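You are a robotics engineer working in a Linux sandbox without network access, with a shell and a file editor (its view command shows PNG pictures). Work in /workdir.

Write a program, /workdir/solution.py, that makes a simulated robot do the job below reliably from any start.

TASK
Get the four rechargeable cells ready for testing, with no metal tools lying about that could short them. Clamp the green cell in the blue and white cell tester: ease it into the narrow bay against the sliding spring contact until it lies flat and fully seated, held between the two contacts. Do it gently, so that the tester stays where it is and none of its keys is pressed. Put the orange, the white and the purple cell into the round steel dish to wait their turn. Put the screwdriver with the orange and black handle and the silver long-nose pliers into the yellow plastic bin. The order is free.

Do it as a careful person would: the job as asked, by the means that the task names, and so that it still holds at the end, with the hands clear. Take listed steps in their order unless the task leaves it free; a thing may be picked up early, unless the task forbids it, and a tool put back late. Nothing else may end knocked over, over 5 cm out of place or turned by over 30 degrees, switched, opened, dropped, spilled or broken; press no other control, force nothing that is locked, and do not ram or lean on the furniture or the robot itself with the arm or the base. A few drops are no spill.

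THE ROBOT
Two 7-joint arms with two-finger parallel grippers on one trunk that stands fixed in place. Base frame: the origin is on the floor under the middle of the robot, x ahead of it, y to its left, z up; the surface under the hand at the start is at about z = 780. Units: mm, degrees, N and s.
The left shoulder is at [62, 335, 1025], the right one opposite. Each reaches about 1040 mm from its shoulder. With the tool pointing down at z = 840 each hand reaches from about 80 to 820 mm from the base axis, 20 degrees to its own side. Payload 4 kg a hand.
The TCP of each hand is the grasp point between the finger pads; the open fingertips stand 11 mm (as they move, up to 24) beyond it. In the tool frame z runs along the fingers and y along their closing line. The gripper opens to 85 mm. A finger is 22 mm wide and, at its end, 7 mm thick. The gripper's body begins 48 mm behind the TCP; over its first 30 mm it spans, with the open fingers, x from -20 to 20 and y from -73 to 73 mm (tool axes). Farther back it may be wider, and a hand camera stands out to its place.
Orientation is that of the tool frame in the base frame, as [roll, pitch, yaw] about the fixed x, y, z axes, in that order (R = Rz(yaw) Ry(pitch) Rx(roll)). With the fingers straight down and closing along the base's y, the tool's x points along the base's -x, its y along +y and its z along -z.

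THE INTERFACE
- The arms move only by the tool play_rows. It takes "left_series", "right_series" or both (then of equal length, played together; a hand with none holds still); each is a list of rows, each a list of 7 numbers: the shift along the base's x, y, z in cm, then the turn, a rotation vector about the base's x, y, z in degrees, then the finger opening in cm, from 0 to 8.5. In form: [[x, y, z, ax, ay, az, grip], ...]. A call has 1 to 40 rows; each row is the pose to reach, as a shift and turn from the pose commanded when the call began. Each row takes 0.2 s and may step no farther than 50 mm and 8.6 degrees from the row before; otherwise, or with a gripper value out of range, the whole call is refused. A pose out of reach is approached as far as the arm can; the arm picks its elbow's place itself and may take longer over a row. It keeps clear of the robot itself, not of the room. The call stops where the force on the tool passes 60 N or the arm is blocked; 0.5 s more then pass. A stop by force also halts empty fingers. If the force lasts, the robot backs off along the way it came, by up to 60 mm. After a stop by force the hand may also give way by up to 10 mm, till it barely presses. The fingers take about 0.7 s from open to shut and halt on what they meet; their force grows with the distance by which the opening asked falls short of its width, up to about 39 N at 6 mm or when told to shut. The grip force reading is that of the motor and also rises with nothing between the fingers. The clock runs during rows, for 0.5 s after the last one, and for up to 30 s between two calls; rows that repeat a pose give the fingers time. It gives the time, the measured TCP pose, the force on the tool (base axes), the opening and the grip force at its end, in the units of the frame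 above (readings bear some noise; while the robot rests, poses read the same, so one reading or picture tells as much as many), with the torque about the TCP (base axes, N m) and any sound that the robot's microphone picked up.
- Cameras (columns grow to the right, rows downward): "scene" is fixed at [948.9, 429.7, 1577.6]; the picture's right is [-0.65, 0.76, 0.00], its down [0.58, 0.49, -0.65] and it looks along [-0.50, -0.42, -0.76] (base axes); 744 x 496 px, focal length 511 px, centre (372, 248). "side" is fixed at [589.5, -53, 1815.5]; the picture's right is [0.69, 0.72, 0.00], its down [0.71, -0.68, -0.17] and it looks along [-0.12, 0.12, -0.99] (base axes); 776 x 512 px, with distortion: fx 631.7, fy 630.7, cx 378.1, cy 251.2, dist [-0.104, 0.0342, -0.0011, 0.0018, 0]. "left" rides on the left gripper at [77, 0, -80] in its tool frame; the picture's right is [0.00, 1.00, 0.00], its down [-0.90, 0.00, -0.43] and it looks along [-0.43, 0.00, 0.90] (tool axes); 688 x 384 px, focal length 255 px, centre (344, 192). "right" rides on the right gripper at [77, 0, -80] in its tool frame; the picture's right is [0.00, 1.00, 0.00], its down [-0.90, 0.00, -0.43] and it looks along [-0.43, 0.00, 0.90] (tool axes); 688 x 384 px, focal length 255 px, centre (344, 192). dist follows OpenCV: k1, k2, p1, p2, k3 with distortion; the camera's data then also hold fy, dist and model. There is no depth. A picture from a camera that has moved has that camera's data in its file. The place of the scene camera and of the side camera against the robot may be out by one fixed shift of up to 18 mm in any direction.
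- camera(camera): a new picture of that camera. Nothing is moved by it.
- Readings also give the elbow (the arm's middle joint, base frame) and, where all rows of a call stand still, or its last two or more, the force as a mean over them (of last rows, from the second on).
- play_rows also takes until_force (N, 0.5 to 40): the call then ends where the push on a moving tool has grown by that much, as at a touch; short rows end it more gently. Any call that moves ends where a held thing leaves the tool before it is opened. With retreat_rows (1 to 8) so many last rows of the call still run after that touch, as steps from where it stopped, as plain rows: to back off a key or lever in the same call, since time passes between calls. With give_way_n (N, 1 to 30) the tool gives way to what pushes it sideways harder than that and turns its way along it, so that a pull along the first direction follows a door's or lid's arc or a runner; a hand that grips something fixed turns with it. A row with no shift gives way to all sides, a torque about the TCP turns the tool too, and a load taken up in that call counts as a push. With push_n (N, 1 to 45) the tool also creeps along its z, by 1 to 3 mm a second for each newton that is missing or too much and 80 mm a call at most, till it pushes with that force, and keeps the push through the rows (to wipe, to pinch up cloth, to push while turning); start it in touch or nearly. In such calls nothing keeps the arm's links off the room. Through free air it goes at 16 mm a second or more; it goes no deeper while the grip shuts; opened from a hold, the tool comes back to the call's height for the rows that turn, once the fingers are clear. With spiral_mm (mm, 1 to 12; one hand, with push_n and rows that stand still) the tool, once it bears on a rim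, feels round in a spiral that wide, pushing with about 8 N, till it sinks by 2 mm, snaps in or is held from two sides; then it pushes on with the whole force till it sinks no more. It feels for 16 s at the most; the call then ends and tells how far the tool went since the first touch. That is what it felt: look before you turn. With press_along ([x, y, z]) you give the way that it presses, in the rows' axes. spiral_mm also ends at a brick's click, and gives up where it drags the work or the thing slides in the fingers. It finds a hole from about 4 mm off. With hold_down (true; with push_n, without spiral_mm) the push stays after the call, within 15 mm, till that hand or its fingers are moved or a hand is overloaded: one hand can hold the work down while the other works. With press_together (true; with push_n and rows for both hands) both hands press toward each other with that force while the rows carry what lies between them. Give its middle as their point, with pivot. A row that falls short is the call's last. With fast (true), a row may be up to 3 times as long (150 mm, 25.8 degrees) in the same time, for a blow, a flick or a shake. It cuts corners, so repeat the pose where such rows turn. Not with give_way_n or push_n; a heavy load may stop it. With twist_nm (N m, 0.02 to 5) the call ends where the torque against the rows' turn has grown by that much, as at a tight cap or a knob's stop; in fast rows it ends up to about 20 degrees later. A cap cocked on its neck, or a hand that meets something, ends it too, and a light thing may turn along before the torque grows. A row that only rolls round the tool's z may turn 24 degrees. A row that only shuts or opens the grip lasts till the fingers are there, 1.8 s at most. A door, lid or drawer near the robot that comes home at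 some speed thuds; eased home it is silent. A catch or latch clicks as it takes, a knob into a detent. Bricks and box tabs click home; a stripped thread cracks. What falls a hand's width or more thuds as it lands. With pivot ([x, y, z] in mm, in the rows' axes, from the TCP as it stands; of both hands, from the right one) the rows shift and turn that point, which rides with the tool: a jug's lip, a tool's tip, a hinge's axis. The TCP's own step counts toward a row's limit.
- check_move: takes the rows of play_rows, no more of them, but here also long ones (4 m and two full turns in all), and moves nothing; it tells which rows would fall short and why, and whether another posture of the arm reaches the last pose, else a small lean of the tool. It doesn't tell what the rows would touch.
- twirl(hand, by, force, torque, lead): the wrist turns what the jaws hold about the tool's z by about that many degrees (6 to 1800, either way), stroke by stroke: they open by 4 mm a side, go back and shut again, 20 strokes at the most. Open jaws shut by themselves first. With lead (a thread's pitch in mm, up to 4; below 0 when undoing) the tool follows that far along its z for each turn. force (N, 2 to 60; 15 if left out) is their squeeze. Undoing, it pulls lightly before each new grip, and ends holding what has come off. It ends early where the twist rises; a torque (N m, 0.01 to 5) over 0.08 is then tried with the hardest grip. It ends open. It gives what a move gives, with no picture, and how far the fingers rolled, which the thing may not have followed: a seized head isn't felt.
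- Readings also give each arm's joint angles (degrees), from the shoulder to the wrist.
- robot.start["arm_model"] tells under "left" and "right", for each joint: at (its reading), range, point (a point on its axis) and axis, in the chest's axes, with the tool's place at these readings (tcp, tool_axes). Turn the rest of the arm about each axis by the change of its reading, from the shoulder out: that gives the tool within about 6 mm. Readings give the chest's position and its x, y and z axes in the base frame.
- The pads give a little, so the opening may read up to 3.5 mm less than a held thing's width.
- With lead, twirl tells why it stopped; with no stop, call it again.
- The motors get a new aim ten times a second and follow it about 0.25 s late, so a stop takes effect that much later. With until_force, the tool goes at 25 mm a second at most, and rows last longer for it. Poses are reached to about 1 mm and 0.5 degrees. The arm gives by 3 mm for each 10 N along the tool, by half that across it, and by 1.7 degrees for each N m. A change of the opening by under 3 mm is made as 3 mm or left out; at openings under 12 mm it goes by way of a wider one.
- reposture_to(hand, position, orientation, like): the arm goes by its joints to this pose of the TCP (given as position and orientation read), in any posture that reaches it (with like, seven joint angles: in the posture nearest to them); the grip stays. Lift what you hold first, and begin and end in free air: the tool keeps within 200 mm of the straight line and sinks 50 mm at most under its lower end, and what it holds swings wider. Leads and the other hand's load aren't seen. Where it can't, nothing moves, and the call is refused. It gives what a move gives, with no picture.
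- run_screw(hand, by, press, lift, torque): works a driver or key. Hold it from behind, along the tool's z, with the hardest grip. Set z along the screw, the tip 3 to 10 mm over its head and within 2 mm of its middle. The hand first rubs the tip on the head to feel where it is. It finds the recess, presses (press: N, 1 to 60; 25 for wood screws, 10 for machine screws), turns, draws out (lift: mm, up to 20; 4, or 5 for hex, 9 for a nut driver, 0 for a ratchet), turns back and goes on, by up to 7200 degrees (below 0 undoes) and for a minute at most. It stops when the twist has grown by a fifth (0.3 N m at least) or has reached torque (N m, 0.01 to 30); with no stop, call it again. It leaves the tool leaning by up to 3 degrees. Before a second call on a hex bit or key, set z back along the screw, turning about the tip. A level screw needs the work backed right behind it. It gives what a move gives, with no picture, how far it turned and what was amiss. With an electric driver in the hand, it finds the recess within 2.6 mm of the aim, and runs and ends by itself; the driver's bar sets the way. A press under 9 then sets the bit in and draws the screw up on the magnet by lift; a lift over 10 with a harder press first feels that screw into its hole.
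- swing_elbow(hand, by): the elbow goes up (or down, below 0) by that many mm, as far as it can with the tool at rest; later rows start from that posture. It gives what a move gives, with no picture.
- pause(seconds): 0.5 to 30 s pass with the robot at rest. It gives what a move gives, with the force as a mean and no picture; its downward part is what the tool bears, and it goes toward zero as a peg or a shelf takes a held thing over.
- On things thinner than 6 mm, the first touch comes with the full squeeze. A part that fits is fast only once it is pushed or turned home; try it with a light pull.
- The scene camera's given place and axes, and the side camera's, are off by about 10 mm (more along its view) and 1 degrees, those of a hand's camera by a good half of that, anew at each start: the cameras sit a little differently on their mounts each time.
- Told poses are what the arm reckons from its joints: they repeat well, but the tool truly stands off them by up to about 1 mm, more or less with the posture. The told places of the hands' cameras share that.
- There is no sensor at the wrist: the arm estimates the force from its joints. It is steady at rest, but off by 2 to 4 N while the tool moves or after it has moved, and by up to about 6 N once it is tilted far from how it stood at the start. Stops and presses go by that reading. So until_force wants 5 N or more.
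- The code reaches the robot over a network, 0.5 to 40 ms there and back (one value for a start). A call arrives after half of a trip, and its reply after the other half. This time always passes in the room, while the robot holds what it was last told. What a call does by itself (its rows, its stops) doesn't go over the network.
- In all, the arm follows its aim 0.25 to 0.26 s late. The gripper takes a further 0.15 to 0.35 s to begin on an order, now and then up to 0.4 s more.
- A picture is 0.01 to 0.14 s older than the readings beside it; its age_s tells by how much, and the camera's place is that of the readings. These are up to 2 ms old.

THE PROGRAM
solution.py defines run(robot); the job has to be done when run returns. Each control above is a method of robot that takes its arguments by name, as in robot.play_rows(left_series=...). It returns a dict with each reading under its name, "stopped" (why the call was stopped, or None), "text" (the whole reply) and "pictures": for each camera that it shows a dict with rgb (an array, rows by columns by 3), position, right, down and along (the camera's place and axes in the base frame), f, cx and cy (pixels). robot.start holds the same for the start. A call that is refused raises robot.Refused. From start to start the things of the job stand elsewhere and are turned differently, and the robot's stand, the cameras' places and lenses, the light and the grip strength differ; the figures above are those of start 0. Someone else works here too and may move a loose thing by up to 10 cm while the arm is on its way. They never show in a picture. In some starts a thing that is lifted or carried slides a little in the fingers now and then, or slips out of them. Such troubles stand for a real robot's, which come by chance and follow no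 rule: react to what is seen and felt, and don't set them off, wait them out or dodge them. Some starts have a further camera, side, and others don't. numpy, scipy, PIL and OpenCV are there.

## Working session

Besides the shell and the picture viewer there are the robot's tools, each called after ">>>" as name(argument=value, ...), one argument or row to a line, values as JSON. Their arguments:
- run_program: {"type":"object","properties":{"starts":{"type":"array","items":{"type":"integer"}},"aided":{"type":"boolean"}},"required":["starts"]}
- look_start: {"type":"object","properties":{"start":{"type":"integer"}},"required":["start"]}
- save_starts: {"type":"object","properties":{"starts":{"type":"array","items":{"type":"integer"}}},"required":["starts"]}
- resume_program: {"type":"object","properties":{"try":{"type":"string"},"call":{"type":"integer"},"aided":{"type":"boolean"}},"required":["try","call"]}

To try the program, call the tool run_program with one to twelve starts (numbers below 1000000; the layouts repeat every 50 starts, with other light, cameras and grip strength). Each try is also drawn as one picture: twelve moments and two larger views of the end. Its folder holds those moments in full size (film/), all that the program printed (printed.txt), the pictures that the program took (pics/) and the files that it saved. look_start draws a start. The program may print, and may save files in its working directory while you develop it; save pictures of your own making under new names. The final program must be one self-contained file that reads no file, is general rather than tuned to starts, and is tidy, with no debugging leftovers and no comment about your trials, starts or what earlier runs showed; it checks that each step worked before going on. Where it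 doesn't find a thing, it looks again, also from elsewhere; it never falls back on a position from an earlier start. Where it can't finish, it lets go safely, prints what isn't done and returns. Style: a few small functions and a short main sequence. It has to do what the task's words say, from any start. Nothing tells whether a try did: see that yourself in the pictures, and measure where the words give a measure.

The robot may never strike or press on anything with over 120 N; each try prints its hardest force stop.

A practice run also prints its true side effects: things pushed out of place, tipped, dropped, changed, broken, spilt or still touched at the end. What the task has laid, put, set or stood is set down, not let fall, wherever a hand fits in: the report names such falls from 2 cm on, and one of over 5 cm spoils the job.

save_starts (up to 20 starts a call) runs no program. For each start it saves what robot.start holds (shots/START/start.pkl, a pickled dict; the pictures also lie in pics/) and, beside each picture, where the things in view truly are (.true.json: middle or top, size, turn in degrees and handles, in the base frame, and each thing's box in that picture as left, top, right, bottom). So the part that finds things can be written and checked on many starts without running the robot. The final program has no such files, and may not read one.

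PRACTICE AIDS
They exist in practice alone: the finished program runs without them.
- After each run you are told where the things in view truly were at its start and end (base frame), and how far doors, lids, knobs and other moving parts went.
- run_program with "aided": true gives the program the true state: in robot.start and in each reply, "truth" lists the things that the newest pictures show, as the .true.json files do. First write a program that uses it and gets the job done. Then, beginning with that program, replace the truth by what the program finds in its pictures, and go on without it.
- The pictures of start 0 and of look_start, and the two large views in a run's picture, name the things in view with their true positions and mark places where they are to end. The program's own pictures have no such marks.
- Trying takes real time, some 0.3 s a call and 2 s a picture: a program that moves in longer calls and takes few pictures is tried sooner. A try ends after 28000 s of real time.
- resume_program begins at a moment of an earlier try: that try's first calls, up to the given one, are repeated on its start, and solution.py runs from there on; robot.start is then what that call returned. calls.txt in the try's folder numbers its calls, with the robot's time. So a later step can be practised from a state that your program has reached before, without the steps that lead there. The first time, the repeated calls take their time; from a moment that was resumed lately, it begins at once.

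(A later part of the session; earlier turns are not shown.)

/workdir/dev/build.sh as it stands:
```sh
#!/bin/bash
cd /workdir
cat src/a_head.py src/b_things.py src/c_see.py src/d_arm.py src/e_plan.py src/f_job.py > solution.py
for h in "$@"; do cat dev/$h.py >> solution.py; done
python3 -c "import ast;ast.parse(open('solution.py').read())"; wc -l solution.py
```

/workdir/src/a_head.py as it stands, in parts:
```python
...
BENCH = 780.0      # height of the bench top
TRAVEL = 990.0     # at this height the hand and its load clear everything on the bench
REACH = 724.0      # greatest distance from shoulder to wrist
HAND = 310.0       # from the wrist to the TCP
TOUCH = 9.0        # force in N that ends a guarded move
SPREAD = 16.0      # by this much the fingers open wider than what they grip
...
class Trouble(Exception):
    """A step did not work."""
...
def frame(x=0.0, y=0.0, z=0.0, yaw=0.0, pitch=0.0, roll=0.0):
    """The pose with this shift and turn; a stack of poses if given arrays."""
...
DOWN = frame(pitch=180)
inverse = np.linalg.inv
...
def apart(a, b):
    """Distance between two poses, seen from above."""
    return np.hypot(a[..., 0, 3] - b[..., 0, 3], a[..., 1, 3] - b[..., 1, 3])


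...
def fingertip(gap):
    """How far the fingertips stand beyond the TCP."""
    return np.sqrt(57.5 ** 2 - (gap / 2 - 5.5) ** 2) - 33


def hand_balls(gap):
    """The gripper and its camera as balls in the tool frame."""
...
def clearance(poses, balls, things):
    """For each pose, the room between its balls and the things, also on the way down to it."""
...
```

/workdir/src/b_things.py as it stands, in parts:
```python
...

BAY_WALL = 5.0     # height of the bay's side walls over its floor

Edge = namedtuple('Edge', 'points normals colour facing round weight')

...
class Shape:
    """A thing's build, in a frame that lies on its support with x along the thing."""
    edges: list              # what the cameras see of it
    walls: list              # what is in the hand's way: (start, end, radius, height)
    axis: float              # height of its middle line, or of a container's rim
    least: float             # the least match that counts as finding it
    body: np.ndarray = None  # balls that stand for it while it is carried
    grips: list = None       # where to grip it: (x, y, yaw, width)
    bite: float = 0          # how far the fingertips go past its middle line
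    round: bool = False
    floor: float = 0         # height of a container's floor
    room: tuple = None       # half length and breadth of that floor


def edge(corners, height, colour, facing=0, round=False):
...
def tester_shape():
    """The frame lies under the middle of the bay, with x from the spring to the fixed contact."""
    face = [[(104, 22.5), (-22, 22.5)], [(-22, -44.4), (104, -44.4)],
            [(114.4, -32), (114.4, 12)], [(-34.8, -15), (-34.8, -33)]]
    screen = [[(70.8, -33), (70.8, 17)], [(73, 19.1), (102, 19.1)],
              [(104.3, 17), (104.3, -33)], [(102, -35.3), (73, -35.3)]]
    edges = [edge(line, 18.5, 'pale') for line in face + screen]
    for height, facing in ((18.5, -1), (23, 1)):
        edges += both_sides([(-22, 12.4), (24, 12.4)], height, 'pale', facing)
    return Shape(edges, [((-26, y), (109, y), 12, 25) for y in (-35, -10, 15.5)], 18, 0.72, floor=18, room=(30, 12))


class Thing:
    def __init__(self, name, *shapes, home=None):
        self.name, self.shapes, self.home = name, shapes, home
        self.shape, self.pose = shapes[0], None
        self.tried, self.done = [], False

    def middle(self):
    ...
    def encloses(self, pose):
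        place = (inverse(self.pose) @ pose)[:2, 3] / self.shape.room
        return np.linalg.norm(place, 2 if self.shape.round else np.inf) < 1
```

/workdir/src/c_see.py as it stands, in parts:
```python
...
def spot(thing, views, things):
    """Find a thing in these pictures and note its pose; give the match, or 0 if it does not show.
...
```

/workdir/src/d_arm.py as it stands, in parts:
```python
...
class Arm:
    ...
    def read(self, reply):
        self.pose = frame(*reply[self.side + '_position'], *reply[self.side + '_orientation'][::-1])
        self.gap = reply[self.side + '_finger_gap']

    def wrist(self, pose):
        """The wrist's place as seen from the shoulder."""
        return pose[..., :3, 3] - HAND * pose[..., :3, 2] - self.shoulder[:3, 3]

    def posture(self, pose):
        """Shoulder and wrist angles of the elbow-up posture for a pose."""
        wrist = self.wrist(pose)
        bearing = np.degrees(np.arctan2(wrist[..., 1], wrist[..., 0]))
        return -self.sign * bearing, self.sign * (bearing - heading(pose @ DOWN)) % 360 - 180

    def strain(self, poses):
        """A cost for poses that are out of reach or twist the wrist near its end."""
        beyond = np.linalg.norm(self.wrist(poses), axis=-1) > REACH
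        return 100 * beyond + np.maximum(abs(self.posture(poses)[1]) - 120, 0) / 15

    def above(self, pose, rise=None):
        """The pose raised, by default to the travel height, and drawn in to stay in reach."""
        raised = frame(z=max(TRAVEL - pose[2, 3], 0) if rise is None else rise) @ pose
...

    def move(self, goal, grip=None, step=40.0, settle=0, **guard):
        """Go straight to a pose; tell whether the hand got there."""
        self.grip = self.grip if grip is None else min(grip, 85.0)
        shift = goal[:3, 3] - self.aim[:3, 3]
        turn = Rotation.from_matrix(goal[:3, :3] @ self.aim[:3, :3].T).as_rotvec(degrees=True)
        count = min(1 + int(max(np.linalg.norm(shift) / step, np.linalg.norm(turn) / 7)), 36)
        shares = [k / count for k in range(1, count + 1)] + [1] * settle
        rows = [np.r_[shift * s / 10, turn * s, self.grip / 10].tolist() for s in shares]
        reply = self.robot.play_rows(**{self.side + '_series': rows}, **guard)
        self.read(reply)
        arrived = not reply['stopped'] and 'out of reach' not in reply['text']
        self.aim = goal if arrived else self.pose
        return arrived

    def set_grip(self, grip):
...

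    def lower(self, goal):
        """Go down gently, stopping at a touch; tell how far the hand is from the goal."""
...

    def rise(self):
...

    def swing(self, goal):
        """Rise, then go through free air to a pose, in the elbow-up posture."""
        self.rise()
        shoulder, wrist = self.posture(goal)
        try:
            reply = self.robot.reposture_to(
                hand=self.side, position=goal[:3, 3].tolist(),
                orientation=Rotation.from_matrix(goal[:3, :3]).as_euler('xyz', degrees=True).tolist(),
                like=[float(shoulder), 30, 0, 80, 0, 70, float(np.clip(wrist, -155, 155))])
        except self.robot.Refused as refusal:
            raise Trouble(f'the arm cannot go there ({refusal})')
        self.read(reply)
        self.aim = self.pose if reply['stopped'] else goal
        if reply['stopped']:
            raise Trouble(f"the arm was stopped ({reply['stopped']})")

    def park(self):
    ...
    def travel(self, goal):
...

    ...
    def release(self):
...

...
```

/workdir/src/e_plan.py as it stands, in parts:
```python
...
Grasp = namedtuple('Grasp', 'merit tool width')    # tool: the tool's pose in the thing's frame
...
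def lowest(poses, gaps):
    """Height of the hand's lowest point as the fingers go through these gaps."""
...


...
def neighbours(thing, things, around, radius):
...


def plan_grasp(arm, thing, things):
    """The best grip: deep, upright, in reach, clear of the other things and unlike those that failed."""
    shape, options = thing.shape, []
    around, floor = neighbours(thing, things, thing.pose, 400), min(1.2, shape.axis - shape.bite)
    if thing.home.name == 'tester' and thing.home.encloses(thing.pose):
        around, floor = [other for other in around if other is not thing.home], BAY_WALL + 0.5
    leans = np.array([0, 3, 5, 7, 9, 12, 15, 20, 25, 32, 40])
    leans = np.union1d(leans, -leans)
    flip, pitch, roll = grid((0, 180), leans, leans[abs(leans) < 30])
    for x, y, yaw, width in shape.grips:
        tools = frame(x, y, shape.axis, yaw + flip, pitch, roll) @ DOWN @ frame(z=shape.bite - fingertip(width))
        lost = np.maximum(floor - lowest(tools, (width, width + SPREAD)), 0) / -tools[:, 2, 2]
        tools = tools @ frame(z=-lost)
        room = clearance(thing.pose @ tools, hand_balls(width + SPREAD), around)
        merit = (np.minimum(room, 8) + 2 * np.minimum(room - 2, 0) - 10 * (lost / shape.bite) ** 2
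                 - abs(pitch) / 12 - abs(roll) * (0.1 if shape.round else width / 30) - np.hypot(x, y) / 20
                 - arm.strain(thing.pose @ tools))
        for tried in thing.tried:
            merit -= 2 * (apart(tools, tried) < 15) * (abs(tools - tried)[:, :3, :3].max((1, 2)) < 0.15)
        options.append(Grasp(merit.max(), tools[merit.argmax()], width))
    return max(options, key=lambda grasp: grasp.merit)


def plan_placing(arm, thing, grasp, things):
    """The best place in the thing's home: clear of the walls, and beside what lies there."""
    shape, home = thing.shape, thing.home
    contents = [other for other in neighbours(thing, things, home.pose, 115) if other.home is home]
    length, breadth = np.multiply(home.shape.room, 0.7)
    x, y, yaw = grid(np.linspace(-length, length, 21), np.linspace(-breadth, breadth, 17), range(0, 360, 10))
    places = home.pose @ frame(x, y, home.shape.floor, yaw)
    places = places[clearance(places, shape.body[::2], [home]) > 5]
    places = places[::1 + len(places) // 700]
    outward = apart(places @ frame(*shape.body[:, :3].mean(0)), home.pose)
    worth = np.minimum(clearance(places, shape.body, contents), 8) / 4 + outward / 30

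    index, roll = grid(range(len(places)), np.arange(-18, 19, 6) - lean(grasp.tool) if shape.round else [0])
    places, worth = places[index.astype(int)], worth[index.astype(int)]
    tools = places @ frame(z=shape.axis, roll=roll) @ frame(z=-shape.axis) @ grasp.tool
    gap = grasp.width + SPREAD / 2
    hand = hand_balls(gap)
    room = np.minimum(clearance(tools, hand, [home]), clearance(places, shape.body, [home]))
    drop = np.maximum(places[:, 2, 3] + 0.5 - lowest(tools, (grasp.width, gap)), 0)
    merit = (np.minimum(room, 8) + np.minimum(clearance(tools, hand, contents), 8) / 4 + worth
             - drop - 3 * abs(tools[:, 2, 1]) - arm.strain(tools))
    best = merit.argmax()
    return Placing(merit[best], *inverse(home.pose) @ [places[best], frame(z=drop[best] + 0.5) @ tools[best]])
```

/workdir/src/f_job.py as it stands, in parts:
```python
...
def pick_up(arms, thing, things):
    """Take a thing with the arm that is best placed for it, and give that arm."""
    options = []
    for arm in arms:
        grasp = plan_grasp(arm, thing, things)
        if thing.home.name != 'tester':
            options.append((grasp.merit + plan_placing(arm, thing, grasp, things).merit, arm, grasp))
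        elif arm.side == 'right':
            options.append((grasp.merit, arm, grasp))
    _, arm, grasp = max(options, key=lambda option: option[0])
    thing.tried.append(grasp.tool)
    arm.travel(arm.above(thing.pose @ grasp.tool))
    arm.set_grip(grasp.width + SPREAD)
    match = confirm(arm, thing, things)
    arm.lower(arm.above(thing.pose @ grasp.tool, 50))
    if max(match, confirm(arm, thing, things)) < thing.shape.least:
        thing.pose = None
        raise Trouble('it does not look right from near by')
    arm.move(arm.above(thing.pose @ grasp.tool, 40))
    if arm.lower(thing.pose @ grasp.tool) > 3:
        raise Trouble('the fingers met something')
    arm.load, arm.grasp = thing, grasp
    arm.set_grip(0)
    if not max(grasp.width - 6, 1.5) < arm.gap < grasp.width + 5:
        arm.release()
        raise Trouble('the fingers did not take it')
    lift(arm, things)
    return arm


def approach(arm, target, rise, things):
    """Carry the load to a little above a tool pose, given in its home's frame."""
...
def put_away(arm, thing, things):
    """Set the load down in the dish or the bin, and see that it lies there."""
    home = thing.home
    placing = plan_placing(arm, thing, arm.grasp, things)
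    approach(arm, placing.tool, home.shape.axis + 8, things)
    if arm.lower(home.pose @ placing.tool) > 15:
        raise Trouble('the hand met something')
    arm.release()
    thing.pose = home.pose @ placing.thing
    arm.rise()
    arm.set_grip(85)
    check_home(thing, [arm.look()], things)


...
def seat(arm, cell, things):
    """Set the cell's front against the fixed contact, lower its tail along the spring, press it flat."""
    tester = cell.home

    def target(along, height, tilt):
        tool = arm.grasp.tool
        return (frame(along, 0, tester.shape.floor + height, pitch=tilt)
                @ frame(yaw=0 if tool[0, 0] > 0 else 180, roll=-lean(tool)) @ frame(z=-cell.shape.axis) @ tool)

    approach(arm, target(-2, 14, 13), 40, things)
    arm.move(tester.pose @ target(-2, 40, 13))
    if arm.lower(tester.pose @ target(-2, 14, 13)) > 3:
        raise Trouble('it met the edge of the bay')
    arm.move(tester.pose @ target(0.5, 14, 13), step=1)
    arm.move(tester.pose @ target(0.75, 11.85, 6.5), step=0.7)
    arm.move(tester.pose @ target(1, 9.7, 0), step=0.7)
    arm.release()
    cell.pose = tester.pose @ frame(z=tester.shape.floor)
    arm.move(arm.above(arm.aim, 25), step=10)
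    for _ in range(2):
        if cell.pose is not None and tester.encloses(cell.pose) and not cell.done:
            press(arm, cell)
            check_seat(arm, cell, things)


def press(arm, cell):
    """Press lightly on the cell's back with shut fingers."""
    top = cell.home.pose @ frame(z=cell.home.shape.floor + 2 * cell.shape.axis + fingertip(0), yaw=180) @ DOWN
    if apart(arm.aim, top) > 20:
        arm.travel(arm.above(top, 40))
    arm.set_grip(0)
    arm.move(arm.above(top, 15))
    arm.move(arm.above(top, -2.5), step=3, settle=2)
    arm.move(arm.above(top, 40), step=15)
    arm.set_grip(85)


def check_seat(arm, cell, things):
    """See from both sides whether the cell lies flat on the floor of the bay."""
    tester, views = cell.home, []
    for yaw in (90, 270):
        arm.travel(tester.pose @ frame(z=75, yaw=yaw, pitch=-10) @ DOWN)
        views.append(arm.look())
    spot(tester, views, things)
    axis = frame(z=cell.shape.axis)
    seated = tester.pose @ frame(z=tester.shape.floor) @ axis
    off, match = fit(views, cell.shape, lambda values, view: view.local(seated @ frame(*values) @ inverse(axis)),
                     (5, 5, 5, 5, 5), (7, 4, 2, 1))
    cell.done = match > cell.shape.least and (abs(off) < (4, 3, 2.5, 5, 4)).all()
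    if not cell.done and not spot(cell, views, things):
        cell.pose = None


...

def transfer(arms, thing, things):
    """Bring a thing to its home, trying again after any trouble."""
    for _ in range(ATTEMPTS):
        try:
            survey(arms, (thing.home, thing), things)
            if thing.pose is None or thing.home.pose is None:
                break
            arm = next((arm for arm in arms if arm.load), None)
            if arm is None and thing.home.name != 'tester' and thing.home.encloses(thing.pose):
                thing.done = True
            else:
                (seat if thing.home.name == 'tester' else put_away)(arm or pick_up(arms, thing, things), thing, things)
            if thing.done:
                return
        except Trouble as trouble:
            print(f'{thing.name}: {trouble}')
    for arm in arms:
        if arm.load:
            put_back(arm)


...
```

```bash
cd /workdir; python3 - <<'E'
import re
def sub(f,a,b):
    s=open(f).read(); assert s.count(a)==1,(f,a,s.count(a)); open(f,'w').write(s.replace(a,b))
sub('src/a_head.py',"REACH = 724.0      # greatest distance from shoulder to wrist\n","REACH = 724.0      # greatest distance from shoulder to wrist\nFOLDED = 310.0     # least such distance\n")
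sub('src/d_arm.py',"""        beyond = np.linalg.norm(self.wrist(poses), axis=-1) > REACH
        return 100 * beyond + np.maximum(abs(self.posture(poses)[1]) - 120, 0) / 15
""","""        stretch = np.linalg.norm(self.wrist(poses), axis=-1)
        twist = abs(self.posture(poses)[1])
        return 100 * ((stretch > REACH) | (stretch < FOLDED)) + np.maximum(twist - 120, 0) / 15
""")
sub('src/d_arm.py',"""        except self.robot.Refused as refusal:
            raise Trouble(f'the arm cannot go there ({refusal})')
        self.read(reply)
        self.aim = self.pose if reply['stopped'] else goal
        if reply['stopped']:
            raise Trouble(f"the arm was stopped ({reply['stopped']})")
""","""            arrived = self.follow(reply, goal)
        except self.robot.Refused:
            arrived = self.move(goal)
        if not arrived:
            raise Trouble('the arm did not get there')
""")
sub('src/d_arm.py',"""        reply = self.robot.play_rows(**{self.side + '_series': rows}, **guard)
        self.read(reply)
        arrived = not reply['stopped'] and 'out of reach' not in reply['text']
        self.aim = goal if arrived else self.pose
        return arrived
""","""        return self.follow(self.robot.play_rows(**{self.side + '_series': rows}, **guard), goal)
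""")
sub('src/d_arm.py',"""    def wrist(self, pose):
""","""    def follow(self, reply, goal):
        \"\"\"Take in the reply to a move; tell whether the hand got to its goal.\"\"\"
        self.read(reply)
        arrived = not reply['stopped'] and 'out of reach' not in reply['text']
        self.aim = goal if arrived else self.pose
        return arrived

    def wrist(self, pose):
""")
sub('src/b_things.py',"""        self.shape, self.pose = shapes[0], None
        self.tried, self.done = [], False
""","""        self.shape, self.pose, self.done = shapes[0], None, False
        self.origin = None    # where it was last taken from the bench
        self.tried = []       # tool poses at which it was to be taken or set down
""")
sub('src/e_plan.py',"""def plan_grasp(arm, thing, things):""","""def repeats(tools, thing):
    \"\"\"How often a tool pose like each of these has been tried with a thing.\"\"\"
    return sum((apart(tools, tried) < 15) & (abs(tools - tried)[:, :3, :3].max((1, 2)) < 0.15) for tried in thing.tried)


def plan_grasp(arm, thing, things):""")
sub('src/e_plan.py',"""    around, floor = neighbours(thing, things, thing.pose, 400), min(1.2, shape.axis - shape.bite)
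    if thing.home.name == 'tester' and thing.home.encloses(thing.pose):
        around, floor = [other for other in around if other is not thing.home], BAY_WALL + 0.5
""","""    around = neighbours(thing, things, thing.pose, 400)
    floor = thing.pose[2, 3] + min(1.2, shape.axis - shape.bite)
    for other in around:
        if other.shape.curb and other.encloses(thing.pose):
            around, floor = [each for each in around if each is not other], BENCH + other.shape.curb + 0.5
""")
sub('src/e_plan.py',"""        tools = frame(x, y, shape.axis, yaw + flip, pitch, roll) @ DOWN @ frame(z=shape.bite - fingertip(width))
        lost = np.maximum(floor - lowest(tools, (width, width + SPREAD)), 0) / -tools[:, 2, 2]
        tools = tools @ frame(z=-lost)
        room = clearance(thing.pose @ tools, hand_balls(width + SPREAD), around)
        merit = (np.minimum(room, 8) + 2 * np.minimum(room - 2, 0) - 10 * (lost / shape.bite) ** 2
                 - abs(pitch) / 12 - abs(roll) * (0.1 if shape.round else width / 30) - np.hypot(x, y) / 20
                 - arm.strain(thing.pose @ tools))
        for tried in thing.tried:
            merit -= 2 * (apart(tools, tried) < 15) * (abs(tools - tried)[:, :3, :3].max((1, 2)) < 0.15)
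        options.append(Grasp(merit.max(), tools[merit.argmax()], width))
""","""        tools = thing.pose @ frame(x, y, shape.axis, yaw + flip, pitch, roll) @ DOWN
        tools = tools @ frame(z=shape.bite - fingertip(width))
        lost = np.maximum(floor - lowest(tools, (width, width + SPREAD)), 0) / -tools[:, 2, 2]
        tools = tools @ frame(z=-lost)
        room = clearance(tools, hand_balls(width + SPREAD), around)
        merit = (np.minimum(room, 8) + 2 * np.minimum(room - 2, 0) - 10 * (lost / shape.bite) ** 2
                 - abs(pitch) / 12 - abs(roll) * (0.1 if shape.round else width / 30) - np.hypot(x, y) / 20
                 - arm.strain(tools) - 2 * repeats(tools, thing))
        options.append(Grasp(merit.max(), inverse(thing.pose) @ tools[merit.argmax()], width))
""")
sub('src/e_plan.py',"- arm.strain(tools))\n    best","- arm.strain(tools) - 2 * repeats(tools, thing))\n    best")
sub('src/b_things.py',"BAY_WALL = 5.0     # height of the bay's side walls over its floor\n\n","")
sub('src/b_things.py',"    room: tuple = None       # half length and breadth of that floor\n","    room: tuple = None       # half length and breadth of that floor\n    curb: float = 0          # height of the side walls of a bay too narrow for the fingers\n")
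sub('src/b_things.py',"18, 0.72, floor=18, room=(30, 12))","18, 0.72,\n                 floor=18, room=(30, 12), curb=23)")
f='src/f_job.py'
sub(f,"    thing.tried.append(grasp.tool)\n","    thing.tried.append(thing.pose @ grasp.tool)\n")
sub(f,"    arm.load, arm.grasp = thing, grasp\n","    if thing.origin is None or thing.pose[2, 3] < BENCH + 1:\n        thing.origin = thing.pose\n    arm.load, arm.grasp = thing, grasp\n")
sub(f,"    approach(arm, placing.tool, home.shape.axis + 8, things)\n","    approach(arm, placing.tool, home.shape.axis + 8, things)\n    thing.tried.append(home.pose @ placing.tool)\n")
s=open(f).read()
a=s.index("    if arm.lower(tester.pose @ target(-2, 14, 13)) > 3:"); b=s.index("def press(")
s=s[:a]+'''    if arm.lower(tester.pose @ target(-2, 14, 13)) > 3:
        put_back(arm)
        raise Trouble('it met the edge of the bay')
    for station in (2.5, 14, 13), (3.5, 11, 9), (4, 9.7, 3), (0.5, 9.7, 3):
        arm.move(tester.pose @ target(*station), step=0.8)
    arm.release()
    cell.pose = tester.pose @ frame(z=tester.shape.floor)
    arm.move(arm.above(arm.aim, 25), step=10)
    press(arm, cell)
    check_seat(arm, cell, things)


'''+s[b:]
s=s.replace("""    if apart(arm.aim, top) > 20:
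        arm.travel(arm.above(top, 40))
""","")
a=s.index("    cell.done = match > cell.shape.least and"); b=s.index("def transfer(")
s=s[:a]+'''    if match > cell.shape.least:
        cell.pose, cell.done = seated @ frame(*off) @ inverse(axis), (abs(off) < (4, 3, 2.5, 5, 4)).all()
    elif not spot(cell, views, things):
        cell.pose = None


def put_back(arm):
    """Set the load down where it was taken from the bench."""
    thing = arm.load
    arm.travel(arm.above(thing.origin @ arm.grasp.tool))
    arm.lower(thing.origin @ arm.grasp.tool)
    arm.release()
    thing.pose = thing.origin
    arm.rise()


'''+s[b:]
open(f,'w').write(s)
E
dev/build.sh tr hook_log
```

```text
1018 solution.py
```

```bash
cd /workdir; python3 - <<'E'
f='src/f_job.py'
s=open(f).read()
a=s.index("def press("); b=s.index("def check_seat(")
s=s[:a]+'''def press(arm, cell):
    """Press lightly on the cell's back with shut fingers, first toward its front, then toward its tail."""
    tester = cell.home
    height = tester.shape.floor + 2 * cell.shape.axis + fingertip(0)
    arm.set_grip(0)
    for along in (7, -7):
        top = tester.pose @ frame(along, 0, height, yaw=180) @ DOWN
        arm.move(arm.above(top, 12))
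        arm.move(arm.above(top, -3), step=3, settle=2)
        arm.move(arm.above(top, 12), step=8)
    arm.rise()
    arm.set_grip(85)


'''+s[b:]
s=s.replace("""    if match > cell.shape.least:
        cell.pose, cell.done = seated @ frame(*off) @ inverse(axis), (abs(off) < (4, 3, 2.5, 5, 4)).all()
""","""    flat = (abs(off) < (4, 3, 2.5, 5, 4)).all()
    if match > cell.shape.least * (0.7 if flat else 1):
        cell.pose, cell.done = seated @ frame(*off) @ inverse(axis), flat
""")
open(f,'w').write(s)
E
dev/build.sh tr hook_log; grep -h "FIT seat" runs/01[26]*/log.txt
```

```text
1023 solution.py
    FIT seat [-0.6   0.24  0.12 -0.27  0.19] 0.89
    FIT seat [-0.1  -0.33 -0.47  0.39  0.33] 0.83
    FIT seat [-0.03  0.02 -1.15  0.24  0.35] 0.90
    FIT seat [-0.57  0.32 -0.67 -0.17  0.07] 0.88
    FIT seat [-0.44 -0.41 -0.25 -0.08  0.01] 0.86
    FIT seat [-0.35 -0.54 -0.51 -0.15  0.53] 0.83
    FIT seat [ 0.43  0.95  0.37 -0.14  0.03] 0.89
    FIT seat [ 1.4   0.11 -1.03 -1.21  1.57] 0.89
    FIT seat [ 1.17 -0.26 -1.31 -0.07  0.19] 0.87
    FIT seat [ 1.38  0.13 -1.24 -0.24 -0.24] 0.90
    FIT seat [-0.7 -0.6  5.7 -1.6 13.4] 0.93
    FIT seat [-0.5 -0.3  5.2 -1.2 13.3] 0.89
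    FIT seat [-0.2  0.4  5.2  0.1 13.1] 0.92
    FIT seat [-0.4  0.   5.3  0.3 13.2] 0.91
    FIT seat [-0.2 -0.1  5.4  0.4 13.2] 0.92
    FIT seat [-0.1 -0.1  5.3  0.4 13.2] 0.92
    FIT seat [-0.7  0.   5.5  0.9 13.5] 0.94
    FIT seat [-0.1  0.2  5.3  1.1 13.1] 0.92
```

>>> run_program(
  starts=[20,19,21,22,23,24,25,26],
  aided=true,
)

```text
start 20: the program ran to its end; ended at 526 s after 216 calls; force stops 0; side effects: none; picture: runs/021_start20/film.png
truly, at the start (base frame, mm): green rechargeable cell middle [260.0, -29.0, 787.0], turned 1.0 degrees; cell tester bay top [414.0, -207.0, 798.0], turned -78.0 degrees; orange rechargeable cell middle [257.0, -149.0, 787.0], turned -91.0 degrees; steel parts dish middle [570.0, 110.0, 801.0], turned -90.0 degrees; white rechargeable cell middle [583.0, -159.0, 787.0], turned -109.0 degrees; purple rechargeable cell middle [423.0, -109.0, 787.0], turned 55.0 degrees; cross screwdriver middle [541.0, -9.0, 795.0], turned -173.0 degrees; hardware bin middle [335.0, 115.0, 842.0], turned -90.0 degrees; long-nose pliers middle [710.0, 40.0, 783.0], turned 0.0 degrees; tester hold button middle [432.0, -225.0, 800.0], slid to -0.0 (shut 0.0, open 2.0); tester zero button middle [420.0, -226.0, 800.0], slid to -0.0 (shut 0.0, open 2.0); tester test button middle [445.0, -223.0, 800.0], slid to -0.0 (shut 0.0, open 2.0); tester off button middle [408.0, -229.0, 800.0], slid to -0.0 (shut 0.0, open 2.0); tester on button middle [459.0, -221.0, 800.0], slid to -0.0 (shut 0.0, open 2.0); blue and white cell tester middle [455.0, -210.0, 795.0], turned -90.0 degrees; shielding bag with spare parts middle [356.0, -230.0, 786.0], turned -90.0 degrees
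truly, at the end (base frame, mm): green rechargeable cell middle [414.0, -207.0, 805.0], turned 102.0 degrees; cell tester bay top [414.0, -207.0, 798.0], turned -78.0 degrees; orange rechargeable cell middle [534.0, 114.0, 801.0], turned -61.0 degrees; steel parts dish middle [570.0, 110.0, 801.0], turned -90.0 degrees; white rechargeable cell middle [598.0, 124.0, 801.0], turned 107.0 degrees; purple rechargeable cell middle [560.0, 70.0, 801.0], turned 106.0 degrees; cross screwdriver middle [336.0, 93.0, 799.0], turned -21.0 degrees; hardware bin middle [335.0, 115.0, 842.0], turned -90.0 degrees; long-nose pliers middle [352.0, 153.0, 787.0], turned 68.0 degrees; red link wire middle [278.0, -560.0, 849.0]; red link wire middle [281.0, -549.0, 846.0]; black link wire middle [270.0, -556.0, 846.0]; sensor wire middle [347.0, -482.0, 835.0]; black link wire middle [284.0, -561.0, 839.0]; fan wire middle [316.0, -580.0, 839.0]; red meter wire middle [325.0, -586.0, 835.0]
truly, parts that move: tester hold button slides from 0 (shut) to 2 (open) mm: -0 at the start, -0 to -0 on the way, -0 at the end; tester zero button slides from 0 (shut) to 2 (open) mm: -0 at the start, -0 to -0 on the way, -0 at the end; tester test button slides from 0 (shut) to 2 (open) mm: -0 at the start, -0 to -0 on the way, -0 at the end; tester off button slides from 0 (shut) to 2 (open) mm: -0 at the start, -0 to -0 on the way, -0 at the end; tester on button slides from 0 (shut) to 2 (open) mm: -0 at the start, -0 to -0 on the way, -0 at the end; pliers handle turns from 0 (shut) to 28 (open) degrees: -0 at the start, -0 to 1 on the way, 0.6 at the end; alcohol spray trigger turns from 0 (shut) to 20 (open) degrees: -0 at the start, -0 to -0 on the way, -0 at the end; tester spring contact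 slides from 0 (shut) to 4 (open) mm: -0 at the start, -0 to 0.5 on the way, 0.5 at the end

start 19: the program ran to its end; ended at 536 s after 219 calls; force stops 0; side effects: none; picture: runs/021_start19/film.png
truly, at the start (base frame, mm): green rechargeable cell middle [296.0, 24.0, 787.0], turned -175.0 degrees; cell tester bay top [414.0, -107.0, 798.0], turned -78.0 degrees; orange rechargeable cell middle [260.0, -30.0, 787.0], turned -90.0 degrees; steel parts dish middle [570.0, 210.0, 801.0], turned -90.0 degrees; white rechargeable cell middle [604.0, -65.0, 787.0], turned 114.0 degrees; purple rechargeable cell middle [370.0, -10.0, 787.0], turned -90.0 degrees; cross screwdriver middle [530.0, 60.0, 795.0], turned -10.0 degrees; hardware bin middle [335.0, 215.0, 842.0], turned -90.0 degrees; long-nose pliers middle [714.0, 191.0, 783.0], turned -171.0 degrees; tester off button middle [408.0, -129.0, 800.0], slid to -0.0 (shut 0.0, open 2.0); tester zero button middle [420.0, -126.0, 800.0], slid to -0.0 (shut 0.0, open 2.0); tester hold button middle [432.0, -125.0, 800.0], slid to -0.0 (shut 0.0, open 2.0); tester test button middle [445.0, -123.0, 800.0], slid to -0.0 (shut 0.0, open 2.0); tester on button middle [459.0, -121.0, 800.0], slid to -0.0 (shut 0.0, open 2.0); inlet wire middle [314.0, -243.0, 817.0]; shielding bag with spare parts middle [356.0, -130.0, 786.0], turned -90.0 degrees
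truly, at the end (base frame, mm): green rechargeable cell middle [416.0, -106.0, 805.0], turned 102.0 degrees; cell tester bay top [416.0, -107.0, 798.0], turned -78.0 degrees; orange rechargeable cell middle [597.0, 219.0, 801.0], turned 147.0 degrees; steel parts dish middle [570.0, 210.0, 801.0], turned -90.0 degrees; white rechargeable cell middle [545.0, 195.0, 801.0], turned -72.0 degrees; purple rechargeable cell middle [578.0, 251.0, 801.0], turned -72.0 degrees; cross screwdriver middle [336.0, 230.0, 806.0], turned 20.0 degrees; hardware bin middle [335.0, 215.0, 842.0], turned -90.0 degrees; long-nose pliers middle [310.0, 213.0, 787.0], turned -121.0 degrees; red link wire middle [278.0, -460.0, 849.0]; black link wire middle [270.0, -456.0, 846.0]; red link wire middle [281.0, -449.0, 846.0]; black link wire middle [284.0, -461.0, 839.0]; fan wire middle [316.0, -480.0, 839.0]; red meter wire middle [325.0, -486.0, 835.0]; black meter wire middle [328.0, -487.0, 834.0]
truly, parts that move: tester off button slides from 0 (shut) to 2 (open) mm: -0 at the start, -0 to -0 on the way, -0 at the end; tester zero button slides from 0 (shut) to 2 (open) mm: -0 at the start, -0 to -0 on the way, -0 at the end; tester hold button slides from 0 (shut) to 2 (open) mm: -0 at the start, -0 to -0 on the way, -0 at the end; tester test button slides from 0 (shut) to 2 (open) mm: -0 at the start, -0 to -0 on the way, -0 at the end; tester on button slides from 0 (shut) to 2 (open) mm: -0 at the start, -0 to -0 on the way, -0 at the end; alcohol spray trigger turns from 0 (shut) to 20 (open) degrees: -0 at the start, -0 to -0 on the way, -0 at the end; pliers handle turns from 0 (shut) to 28 (open) degrees: -0 at the start, -0 to -0 on the way, 0 at the end; mains fan rotor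 turns from 0 (shut) to 360 (open) degrees: -0 at the start, -0 to -0 on the way, -0 at the end

start 21: the program ran to its end; ended at 568 s after 237 calls; force stops 0; side effects: none; picture: runs/021_start21/film.png
truly, at the start (base frame, mm): green rechargeable cell middle [380.0, 60.0, 787.0], turned -90.0 degrees; cell tester bay top [514.0, -107.0, 798.0], turned -78.0 degrees; orange rechargeable cell middle [343.0, -12.0, 787.0], turned -27.0 degrees; steel parts dish middle [651.0, 213.0, 801.0], turned 99.0 degrees; white rechargeable cell middle [700.0, -50.0, 787.0], turned -90.0 degrees; purple rechargeable cell middle [470.0, -10.0, 787.0], turned -90.0 degrees; cross screwdriver middle [630.0, 60.0, 795.0], turned -10.0 degrees; hardware bin middle [411.0, 189.0, 842.0], turned 92.0 degrees; long-nose pliers middle [810.0, 140.0, 783.0], turned 0.0 degrees; inlet wire middle [414.0, -243.0, 817.0]; mains fan rotor middle [373.0, -203.0, 800.0], turned to -0.0 degrees (shut 0.0, open 360.0); earth wire middle [425.0, -233.0, 806.0]; tester spring contact middle [490.0, -112.0, 804.0], slid to -0.0 (shut 0.0, open 4.0); brown live wire middle [412.0, -246.0, 806.0]; black mains panel middle [367.0, -207.0, 799.0], turned -90.0 degrees; shielding bag with spare parts middle [456.0, -130.0, 786.0], turned -90.0 degrees
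truly, at the end (base frame, mm): green rechargeable cell middle [514.0, -107.0, 805.0], turned -78.0 degrees; cell tester bay top [514.0, -107.0, 798.0], turned -78.0 degrees; orange rechargeable cell middle [682.0, 203.0, 801.0], turned -84.0 degrees; steel parts dish middle [651.0, 213.0, 801.0], turned 99.0 degrees; white rechargeable cell middle [654.0, 172.0, 801.0], turned -115.0 degrees; purple rechargeable cell middle [621.0, 235.0, 801.0], turned 1.0 degrees; cross screwdriver middle [408.0, 201.0, 806.0], turned 162.0 degrees; hardware bin middle [411.0, 189.0, 842.0], turned 92.0 degrees; long-nose pliers middle [432.0, 215.0, 787.0], turned 89.0 degrees; black link wire middle [370.0, -456.0, 846.0]; red link wire middle [378.0, -460.0, 849.0]; red link wire middle [381.0, -449.0, 846.0]; yellow control board middle [323.0, -450.0, 815.0], turned -90.0 degrees; black link wire middle [384.0, -461.0, 839.0]; fan wire middle [416.0, -480.0, 839.0]; red meter wire middle [425.0, -486.0, 835.0]
truly, parts that move: mains fan rotor turns from 0 (shut) to 360 (open) degrees: -0 at the start, -0 to -0 on the way, -0 at the end; tester spring contact slides from 0 (shut) to 4 (open) mm: -0 at the start, -0 to 1 on the way, 0.5 at the end; output fan rotor turns from 0 (shut) to 360 (open) degrees: -0 at the start, -0 to -0 on the way, -0 at the end; pliers handle turns from 0 (shut) to 28 (open) degrees: -0 at the start, -0 to 0.1 on the way, 0.1 at the end; tester on button slides from 0 (shut) to 2 (open) mm: -0 at the start, -0 to -0 on the way, -0 at the end; tester test button slides from 0 (shut) to 2 (open) mm: -0 at the start, -0 to -0 on the way, -0 at the end; tester hold button slides from 0 (shut) to 2 (open) mm: -0 at the start, -0 to -0 on the way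, -0 at the end; tester zero button slides from 0 (shut) to 2 (open) mm: -0 at the start, -0 to -0 on the way, -0 at the end

start 22: the program ran to its end; ended at 527 s after 218 calls; force stops 0; side effects: none; picture: runs/021_start22/film.png
truly, at the start (base frame, mm): green rechargeable cell middle [320.0, -47.0, 787.0], turned 90.0 degrees; cell tester bay top [464.0, -157.0, 798.0], turned -78.0 degrees; orange rechargeable cell middle [310.0, -80.0, 787.0], turned -90.0 degrees; steel parts dish middle [620.0, 160.0, 801.0], turned -90.0 degrees; white rechargeable cell middle [651.0, -114.0, 787.0], turned 77.0 degrees; purple rechargeable cell middle [437.0, -71.0, 787.0], turned -151.0 degrees; cross screwdriver middle [491.0, -2.0, 795.0], turned 4.0 degrees; hardware bin middle [385.0, 165.0, 842.0], turned -90.0 degrees; long-nose pliers middle [776.0, 104.0, 783.0], turned -164.0 degrees; tester off button middle [458.0, -179.0, 800.0], slid to -0.0 (shut 0.0, open 2.0); tester zero button middle [470.0, -176.0, 800.0], slid to -0.0 (shut 0.0, open 2.0); tester hold button middle [482.0, -175.0, 800.0], slid to -0.0 (shut 0.0, open 2.0); tester test button middle [495.0, -173.0, 800.0], slid to -0.0 (shut 0.0, open 2.0); tester on button middle [509.0, -171.0, 800.0], slid to -0.0 (shut 0.0, open 2.0); inlet wire middle [364.0, -293.0, 817.0]; earth wire middle [375.0, -283.0, 806.0]
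truly, at the end (base frame, mm): green rechargeable cell middle [465.0, -158.0, 805.0], turned 102.0 degrees; cell tester bay top [464.0, -158.0, 798.0], turned -78.0 degrees; orange rechargeable cell middle [597.0, 183.0, 801.0], turned -91.0 degrees; steel parts dish middle [620.0, 160.0, 801.0], turned -90.0 degrees; white rechargeable cell middle [595.0, 148.0, 801.0], turned 93.0 degrees; purple rechargeable cell middle [639.0, 183.0, 801.0], turned 0.0 degrees; cross screwdriver middle [377.0, 136.0, 799.0], turned -160.0 degrees; hardware bin middle [385.0, 165.0, 842.0], turned -90.0 degrees; long-nose pliers middle [361.0, 176.0, 787.0], turned -103.0 degrees; red link wire middle [328.0, -510.0, 849.0]; black link wire middle [320.0, -506.0, 846.0]; red link wire middle [331.0, -499.0, 846.0]; black link wire middle [334.0, -511.0, 839.0]; yellow control board middle [273.0, -500.0, 815.0], turned -90.0 degrees; fan wire middle [366.0, -530.0, 839.0]; sensor wire middle [397.0, -432.0, 835.0]
truly, parts that move: tester off button slides from 0 (shut) to 2 (open) mm: -0 at the start, -0 to -0 on the way, -0 at the end; tester zero button slides from 0 (shut) to 2 (open) mm: -0 at the start, -0 to -0 on the way, -0 at the end; tester hold button slides from 0 (shut) to 2 (open) mm: -0 at the start, -0 to -0 on the way, -0 at the end; tester test button slides from 0 (shut) to 2 (open) mm: -0 at the start, -0 to -0 on the way, -0 at the end; tester on button slides from 0 (shut) to 2 (open) mm: -0 at the start, -0 to -0 on the way, -0 at the end; pliers handle turns from 0 (shut) to 28 (open) degrees: -0 at the start, -0 to 1.4 on the way, 1.4 at the end; mains fan rotor turns from 0 (shut) to 360 (open) degrees: -0 at the start, -0 to -0 on the way, -0 at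 the end; tester spring contact slides from 0 (shut) to 4 (open) mm: -0 at the start, -0 to 0.5 on the way, 0.5 at the end

start 23: the program ran to its end; ended at 567 s after 238 calls; force stops 0; side effects: none; picture: runs/021_start23/film.png
truly, at the start (base frame, mm): green rechargeable cell middle [330.0, 10.0, 787.0], turned -90.0 degrees; cell tester bay top [464.0, -157.0, 798.0], turned -78.0 degrees; orange rechargeable cell middle [297.0, -65.0, 787.0], turned -163.0 degrees; steel parts dish middle [630.0, 180.0, 801.0], turned 78.0 degrees; white rechargeable cell middle [650.0, -100.0, 787.0], turned -90.0 degrees; purple rechargeable cell middle [414.0, -43.0, 787.0], turned -69.0 degrees; cross screwdriver middle [564.0, -35.0, 795.0], turned -7.0 degrees; hardware bin middle [388.0, 157.0, 842.0], turned 72.0 degrees; long-nose pliers middle [762.0, 140.0, 783.0], turned -3.0 degrees; tester spring contact middle [440.0, -162.0, 804.0], slid to -0.0 (shut 0.0, open 4.0); inlet wire middle [364.0, -293.0, 817.0]; mains fan rotor middle [323.0, -253.0, 800.0], turned to -0.0 degrees (shut 0.0, open 360.0); tester off button middle [458.0, -179.0, 800.0], slid to -0.0 (shut 0.0, open 2.0); earth wire middle [375.0, -283.0, 806.0]; tester zero button middle [470.0, -176.0, 800.0], slid to -0.0 (shut 0.0, open 2.0); shielding bag with spare parts middle [406.0, -180.0, 786.0], turned -90.0 degrees
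truly, at the end (base frame, mm): green rechargeable cell middle [465.0, -160.0, 805.0], turned -77.0 degrees; cell tester bay top [464.0, -160.0, 798.0], turned -77.0 degrees; orange rechargeable cell middle [655.0, 163.0, 801.0], turned -175.0 degrees; steel parts dish middle [630.0, 180.0, 801.0], turned 78.0 degrees; white rechargeable cell middle [639.0, 212.0, 801.0], turned -60.0 degrees; purple rechargeable cell middle [601.0, 185.0, 801.0], turned 69.0 degrees; cross screwdriver middle [391.0, 169.0, 799.0], turned 142.0 degrees; hardware bin middle [388.0, 157.0, 842.0], turned 72.0 degrees; long-nose pliers middle [360.0, 126.0, 787.0], turned -128.0 degrees; red link wire middle [328.0, -510.0, 849.0]; black link wire middle [320.0, -506.0, 846.0]; red link wire middle [331.0, -499.0, 846.0]; black link wire middle [334.0, -511.0, 839.0]; yellow control board middle [273.0, -500.0, 815.0], turned -90.0 degrees; fan wire middle [366.0, -530.0, 839.0]; sensor wire middle [397.0, -432.0, 835.0]
truly, parts that move: tester spring contact slides from 0 (shut) to 4 (open) mm: -0 at the start, -0 to 1 on the way, 0.5 at the end; mains fan rotor turns from 0 (shut) to 360 (open) degrees: -0 at the start, -0 to -0 on the way, -0 at the end; tester off button slides from 0 (shut) to 2 (open) mm: -0 at the start, -0 to -0 on the way, -0 at the end; tester zero button slides from 0 (shut) to 2 (open) mm: -0 at the start, -0 to -0 on the way, -0 at the end; pliers handle turns from 0 (shut) to 28 (open) degrees: -0 at the start, -0 to 1.2 on the way, 1 at the end; tester hold button slides from 0 (shut) to 2 (open) mm: -0 at the start, -0 to -0 on the way, -0 at the end; tester on button slides from 0 (shut) to 2 (open) mm: -0 at the start, -0 to -0 on the way, -0 at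 the end; tester test button slides from 0 (shut) to 2 (open) mm: -0 at the start, -0 to -0 on the way, -0 at the end
pliers: it has slipped from the fingers
orange cell: it has slid in the fingers

start 24: the program ran to its end; ended at 635 s after 260 calls; force stops 0; side effects: none; picture: runs/021_start24/film.png
truly, at the start (base frame, mm): green rechargeable cell middle [311.0, 74.0, 787.0], turned 99.0 degrees; cell tester bay top [464.0, -107.0, 798.0], turned -78.0 degrees; orange rechargeable cell middle [324.0, -34.0, 787.0], turned -71.0 degrees; steel parts dish middle [598.0, 204.0, 801.0], turned -91.0 degrees; white rechargeable cell middle [652.0, -35.0, 787.0], turned 158.0 degrees; purple rechargeable cell middle [420.0, -10.0, 787.0], turned -90.0 degrees; cross screwdriver middle [512.0, 78.0, 795.0], turned 174.0 degrees; hardware bin middle [347.0, 232.0, 842.0], turned 93.0 degrees; long-nose pliers middle [805.0, 228.0, 783.0], turned -97.0 degrees; tester off button middle [458.0, -129.0, 800.0], slid to -0.0 (shut 0.0, open 2.0); tester zero button middle [470.0, -126.0, 800.0], slid to -0.0 (shut 0.0, open 2.0); tester hold button middle [482.0, -125.0, 800.0], slid to -0.0 (shut 0.0, open 2.0); tester test button middle [495.0, -123.0, 800.0], slid to -0.0 (shut 0.0, open 2.0); tester on button middle [509.0, -121.0, 800.0], slid to -0.0 (shut 0.0, open 2.0); blue and white cell tester middle [505.0, -110.0, 795.0], turned -90.0 degrees; inlet wire middle [364.0, -243.0, 817.0]
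truly, at the end (base frame, mm): green rechargeable cell middle [466.0, -106.0, 805.0], turned 102.0 degrees; cell tester bay top [465.0, -107.0, 798.0], turned -78.0 degrees; orange rechargeable cell middle [626.0, 198.0, 801.0], turned 149.0 degrees; steel parts dish middle [598.0, 204.0, 801.0], turned -91.0 degrees; white rechargeable cell middle [619.0, 233.0, 801.0], turned -73.0 degrees; purple rechargeable cell middle [577.0, 181.0, 801.0], turned -71.0 degrees; cross screwdriver middle [352.0, 221.0, 803.0], turned -145.0 degrees; hardware bin middle [347.0, 232.0, 842.0], turned 93.0 degrees; long-nose pliers middle [392.0, 221.0, 787.0], turned -69.0 degrees; red link wire middle [328.0, -460.0, 849.0]; black link wire middle [320.0, -456.0, 846.0]; red link wire middle [331.0, -449.0, 846.0]; black link wire middle [334.0, -461.0, 839.0]; fan wire middle [366.0, -480.0, 839.0]; yellow control board middle [273.0, -450.0, 815.0], turned -90.0 degrees; red meter wire middle [375.0, -486.0, 835.0]
truly, parts that move: tester off button slides from 0 (shut) to 2 (open) mm: -0 at the start, -0 to -0 on the way, -0 at the end; tester zero button slides from 0 (shut) to 2 (open) mm: -0 at the start, -0 to -0 on the way, -0 at the end; tester hold button slides from 0 (shut) to 2 (open) mm: -0 at the start, -0 to -0 on the way, -0 at the end; tester test button slides from 0 (shut) to 2 (open) mm: -0 at the start, -0 to -0 on the way, -0 at the end; tester on button slides from 0 (shut) to 2 (open) mm: -0 at the start, -0 to -0 on the way, -0 at the end; alcohol spray trigger turns from 0 (shut) to 20 (open) degrees: -0 at the start, -0 to -0 on the way, -0 at the end; mains fan rotor turns from 0 (shut) to 360 (open) degrees: -0 at the start, -0 to -0 on the way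, -0 at the end; tester spring contact slides from 0 (shut) to 4 (open) mm: -0 at the start, -0 to 0.6 on the way, 0.5 at the end
pliers: the hand met something
pliers: it has slipped from the fingers
pliers: the pliers is not where it was
screwdriver: it has slipped from the fingers
screwdriver: the screwdriver has moved

start 25: the program ran to its end; ended at 524 s after 218 calls; force stops 0; side effects: none; picture: runs/021_start25/film.png
truly, at the start (base frame, mm): green rechargeable cell middle [313.0, -6.0, 787.0], turned -36.0 degrees; cell tester bay top [414.0, -157.0, 798.0], turned -78.0 degrees; orange rechargeable cell middle [302.0, -90.0, 787.0], turned -99.0 degrees; steel parts dish middle [570.0, 160.0, 801.0], turned -90.0 degrees; white rechargeable cell middle [599.0, -81.0, 787.0], turned 68.0 degrees; purple rechargeable cell middle [424.0, -66.0, 787.0], turned 60.0 degrees; cross screwdriver middle [530.0, 10.0, 795.0], turned -10.0 degrees; hardware bin middle [335.0, 165.0, 842.0], turned -90.0 degrees; long-nose pliers middle [743.0, 171.0, 783.0], turned 98.0 degrees; tester off button middle [408.0, -179.0, 800.0], slid to -0.0 (shut 0.0, open 2.0); tester zero button middle [420.0, -176.0, 800.0], slid to -0.0 (shut 0.0, open 2.0); tester hold button middle [432.0, -175.0, 800.0], slid to -0.0 (shut 0.0, open 2.0); tester test button middle [445.0, -173.0, 800.0], slid to -0.0 (shut 0.0, open 2.0); inlet wire middle [314.0, -293.0, 817.0]; tester on button middle [459.0, -171.0, 800.0], slid to -0.0 (shut 0.0, open 2.0); shielding bag with spare parts middle [356.0, -179.0, 786.0], turned -90.0 degrees
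truly, at the end (base frame, mm): green rechargeable cell middle [415.0, -157.0, 805.0], turned -78.0 degrees; cell tester bay top [414.0, -157.0, 798.0], turned -78.0 degrees; orange rechargeable cell middle [589.0, 189.0, 801.0], turned -68.0 degrees; steel parts dish middle [570.0, 160.0, 801.0], turned -90.0 degrees; white rechargeable cell middle [547.0, 181.0, 801.0], turned -152.0 degrees; purple rechargeable cell middle [582.0, 134.0, 801.0], turned -159.0 degrees; cross screwdriver middle [329.0, 213.0, 792.0], turned 5.0 degrees; hardware bin middle [335.0, 165.0, 842.0], turned -90.0 degrees; long-nose pliers middle [346.0, 182.0, 787.0], turned 87.0 degrees; red link wire middle [278.0, -510.0, 849.0]; black link wire middle [270.0, -506.0, 846.0]; red link wire middle [281.0, -499.0, 846.0]; black link wire middle [284.0, -511.0, 839.0]; fan wire middle [316.0, -530.0, 839.0]; sensor wire middle [347.0, -432.0, 835.0]; red meter wire middle [325.0, -536.0, 835.0]
truly, parts that move: tester off button slides from 0 (shut) to 2 (open) mm: -0 at the start, -0 to -0 on the way, -0 at the end; tester zero button slides from 0 (shut) to 2 (open) mm: -0 at the start, -0 to -0 on the way, -0 at the end; tester hold button slides from 0 (shut) to 2 (open) mm: -0 at the start, -0 to -0 on the way, -0 at the end; tester test button slides from 0 (shut) to 2 (open) mm: -0 at the start, -0 to -0 on the way, -0 at the end; tester on button slides from 0 (shut) to 2 (open) mm: -0 at the start, -0 to -0 on the way, -0 at the end; pliers handle turns from 0 (shut) to 28 (open) degrees: -0 at the start, -0 to 0.2 on the way, 0.2 at the end; alcohol spray trigger turns from 0 (shut) to 20 (open) degrees: -0 at the start, -0 to -0 on the way, -0 at the end; mains fan rotor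 turns from 0 (shut) to 360 (open) degrees: -0 at the start, -0 to -0 on the way, -0 at the end

start 26: the program ran to its end; ended at 539 s after 221 calls; force stops 0; side effects: none; picture: runs/021_start26/film.png
truly, at the start (base frame, mm): green rechargeable cell middle [316.0, -11.0, 787.0], turned -35.0 degrees; cell tester bay top [464.0, -157.0, 798.0], turned -78.0 degrees; orange rechargeable cell middle [325.0, -71.0, 787.0], turned -78.0 degrees; steel parts dish middle [628.0, 147.0, 801.0], turned 2.0 degrees; white rechargeable cell middle [654.0, -85.0, 787.0], turned 166.0 degrees; purple rechargeable cell middle [444.0, -62.0, 787.0], turned -123.0 degrees; cross screwdriver middle [557.0, 21.0, 795.0], turned -9.0 degrees; hardware bin middle [385.0, 165.0, 842.0], turned -90.0 degrees; long-nose pliers middle [754.0, 13.0, 783.0], turned 80.0 degrees; inlet wire middle [364.0, -293.0, 817.0]; mains fan rotor middle [323.0, -253.0, 800.0], turned to -0.0 degrees (shut 0.0, open 360.0); earth wire middle [375.0, -283.0, 806.0]; brown live wire middle [362.0, -296.0, 806.0]; tester off button middle [458.0, -179.0, 800.0], slid to -0.0 (shut 0.0, open 2.0); black mains panel middle [317.0, -257.0, 799.0], turned -90.0 degrees; shielding bag with spare parts middle [406.0, -180.0, 786.0], turned -90.0 degrees
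truly, at the end (base frame, mm): green rechargeable cell middle [465.0, -157.0, 805.0], turned -78.0 degrees; cell tester bay top [465.0, -157.0, 798.0], turned -78.0 degrees; orange rechargeable cell middle [623.0, 181.0, 801.0], turned -21.0 degrees; steel parts dish middle [628.0, 147.0, 801.0], turned 2.0 degrees; white rechargeable cell middle [601.0, 123.0, 801.0], turned 170.0 degrees; purple rechargeable cell middle [646.0, 117.0, 801.0], turned 167.0 degrees; cross screwdriver middle [379.0, 193.0, 800.0], turned 161.0 degrees; hardware bin middle [385.0, 165.0, 842.0], turned -90.0 degrees; long-nose pliers middle [360.0, 162.0, 787.0], turned -124.0 degrees; red link wire middle [328.0, -510.0, 849.0]; black link wire middle [320.0, -506.0, 846.0]; red link wire middle [331.0, -499.0, 846.0]; black link wire middle [334.0, -511.0, 839.0]; yellow control board middle [273.0, -500.0, 815.0], turned -90.0 degrees; fan wire middle [366.0, -530.0, 839.0]; sensor wire middle [397.0, -432.0, 835.0]
truly, parts that move: mains fan rotor turns from 0 (shut) to 360 (open) degrees: -0 at the start, -0 to -0 on the way, -0 at the end; tester off button slides from 0 (shut) to 2 (open) mm: -0 at the start, -0 to -0 on the way, -0 at the end; pliers handle turns from 0 (shut) to 28 (open) degrees: -0 at the start, -0 to 0.6 on the way, 0.6 at the end; tester zero button slides from 0 (shut) to 2 (open) mm: -0 at the start, -0 to -0 on the way, -0 at the end; tester hold button slides from 0 (shut) to 2 (open) mm: -0 at the start, -0 to -0 on the way, -0 at the end; tester on button slides from 0 (shut) to 2 (open) mm: -0 at the start, -0 to -0 on the way, -0 at the end; tester test button slides from 0 (shut) to 2 (open) mm: -0 at the start, -0 to -0 on the way, -0 at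 the end; tester spring contact slides from 0 (shut) to 4 (open) mm: -0 at the start, -0 to 0.5 on the way, 0.5 at the end
pliers: the pliers has moved
```

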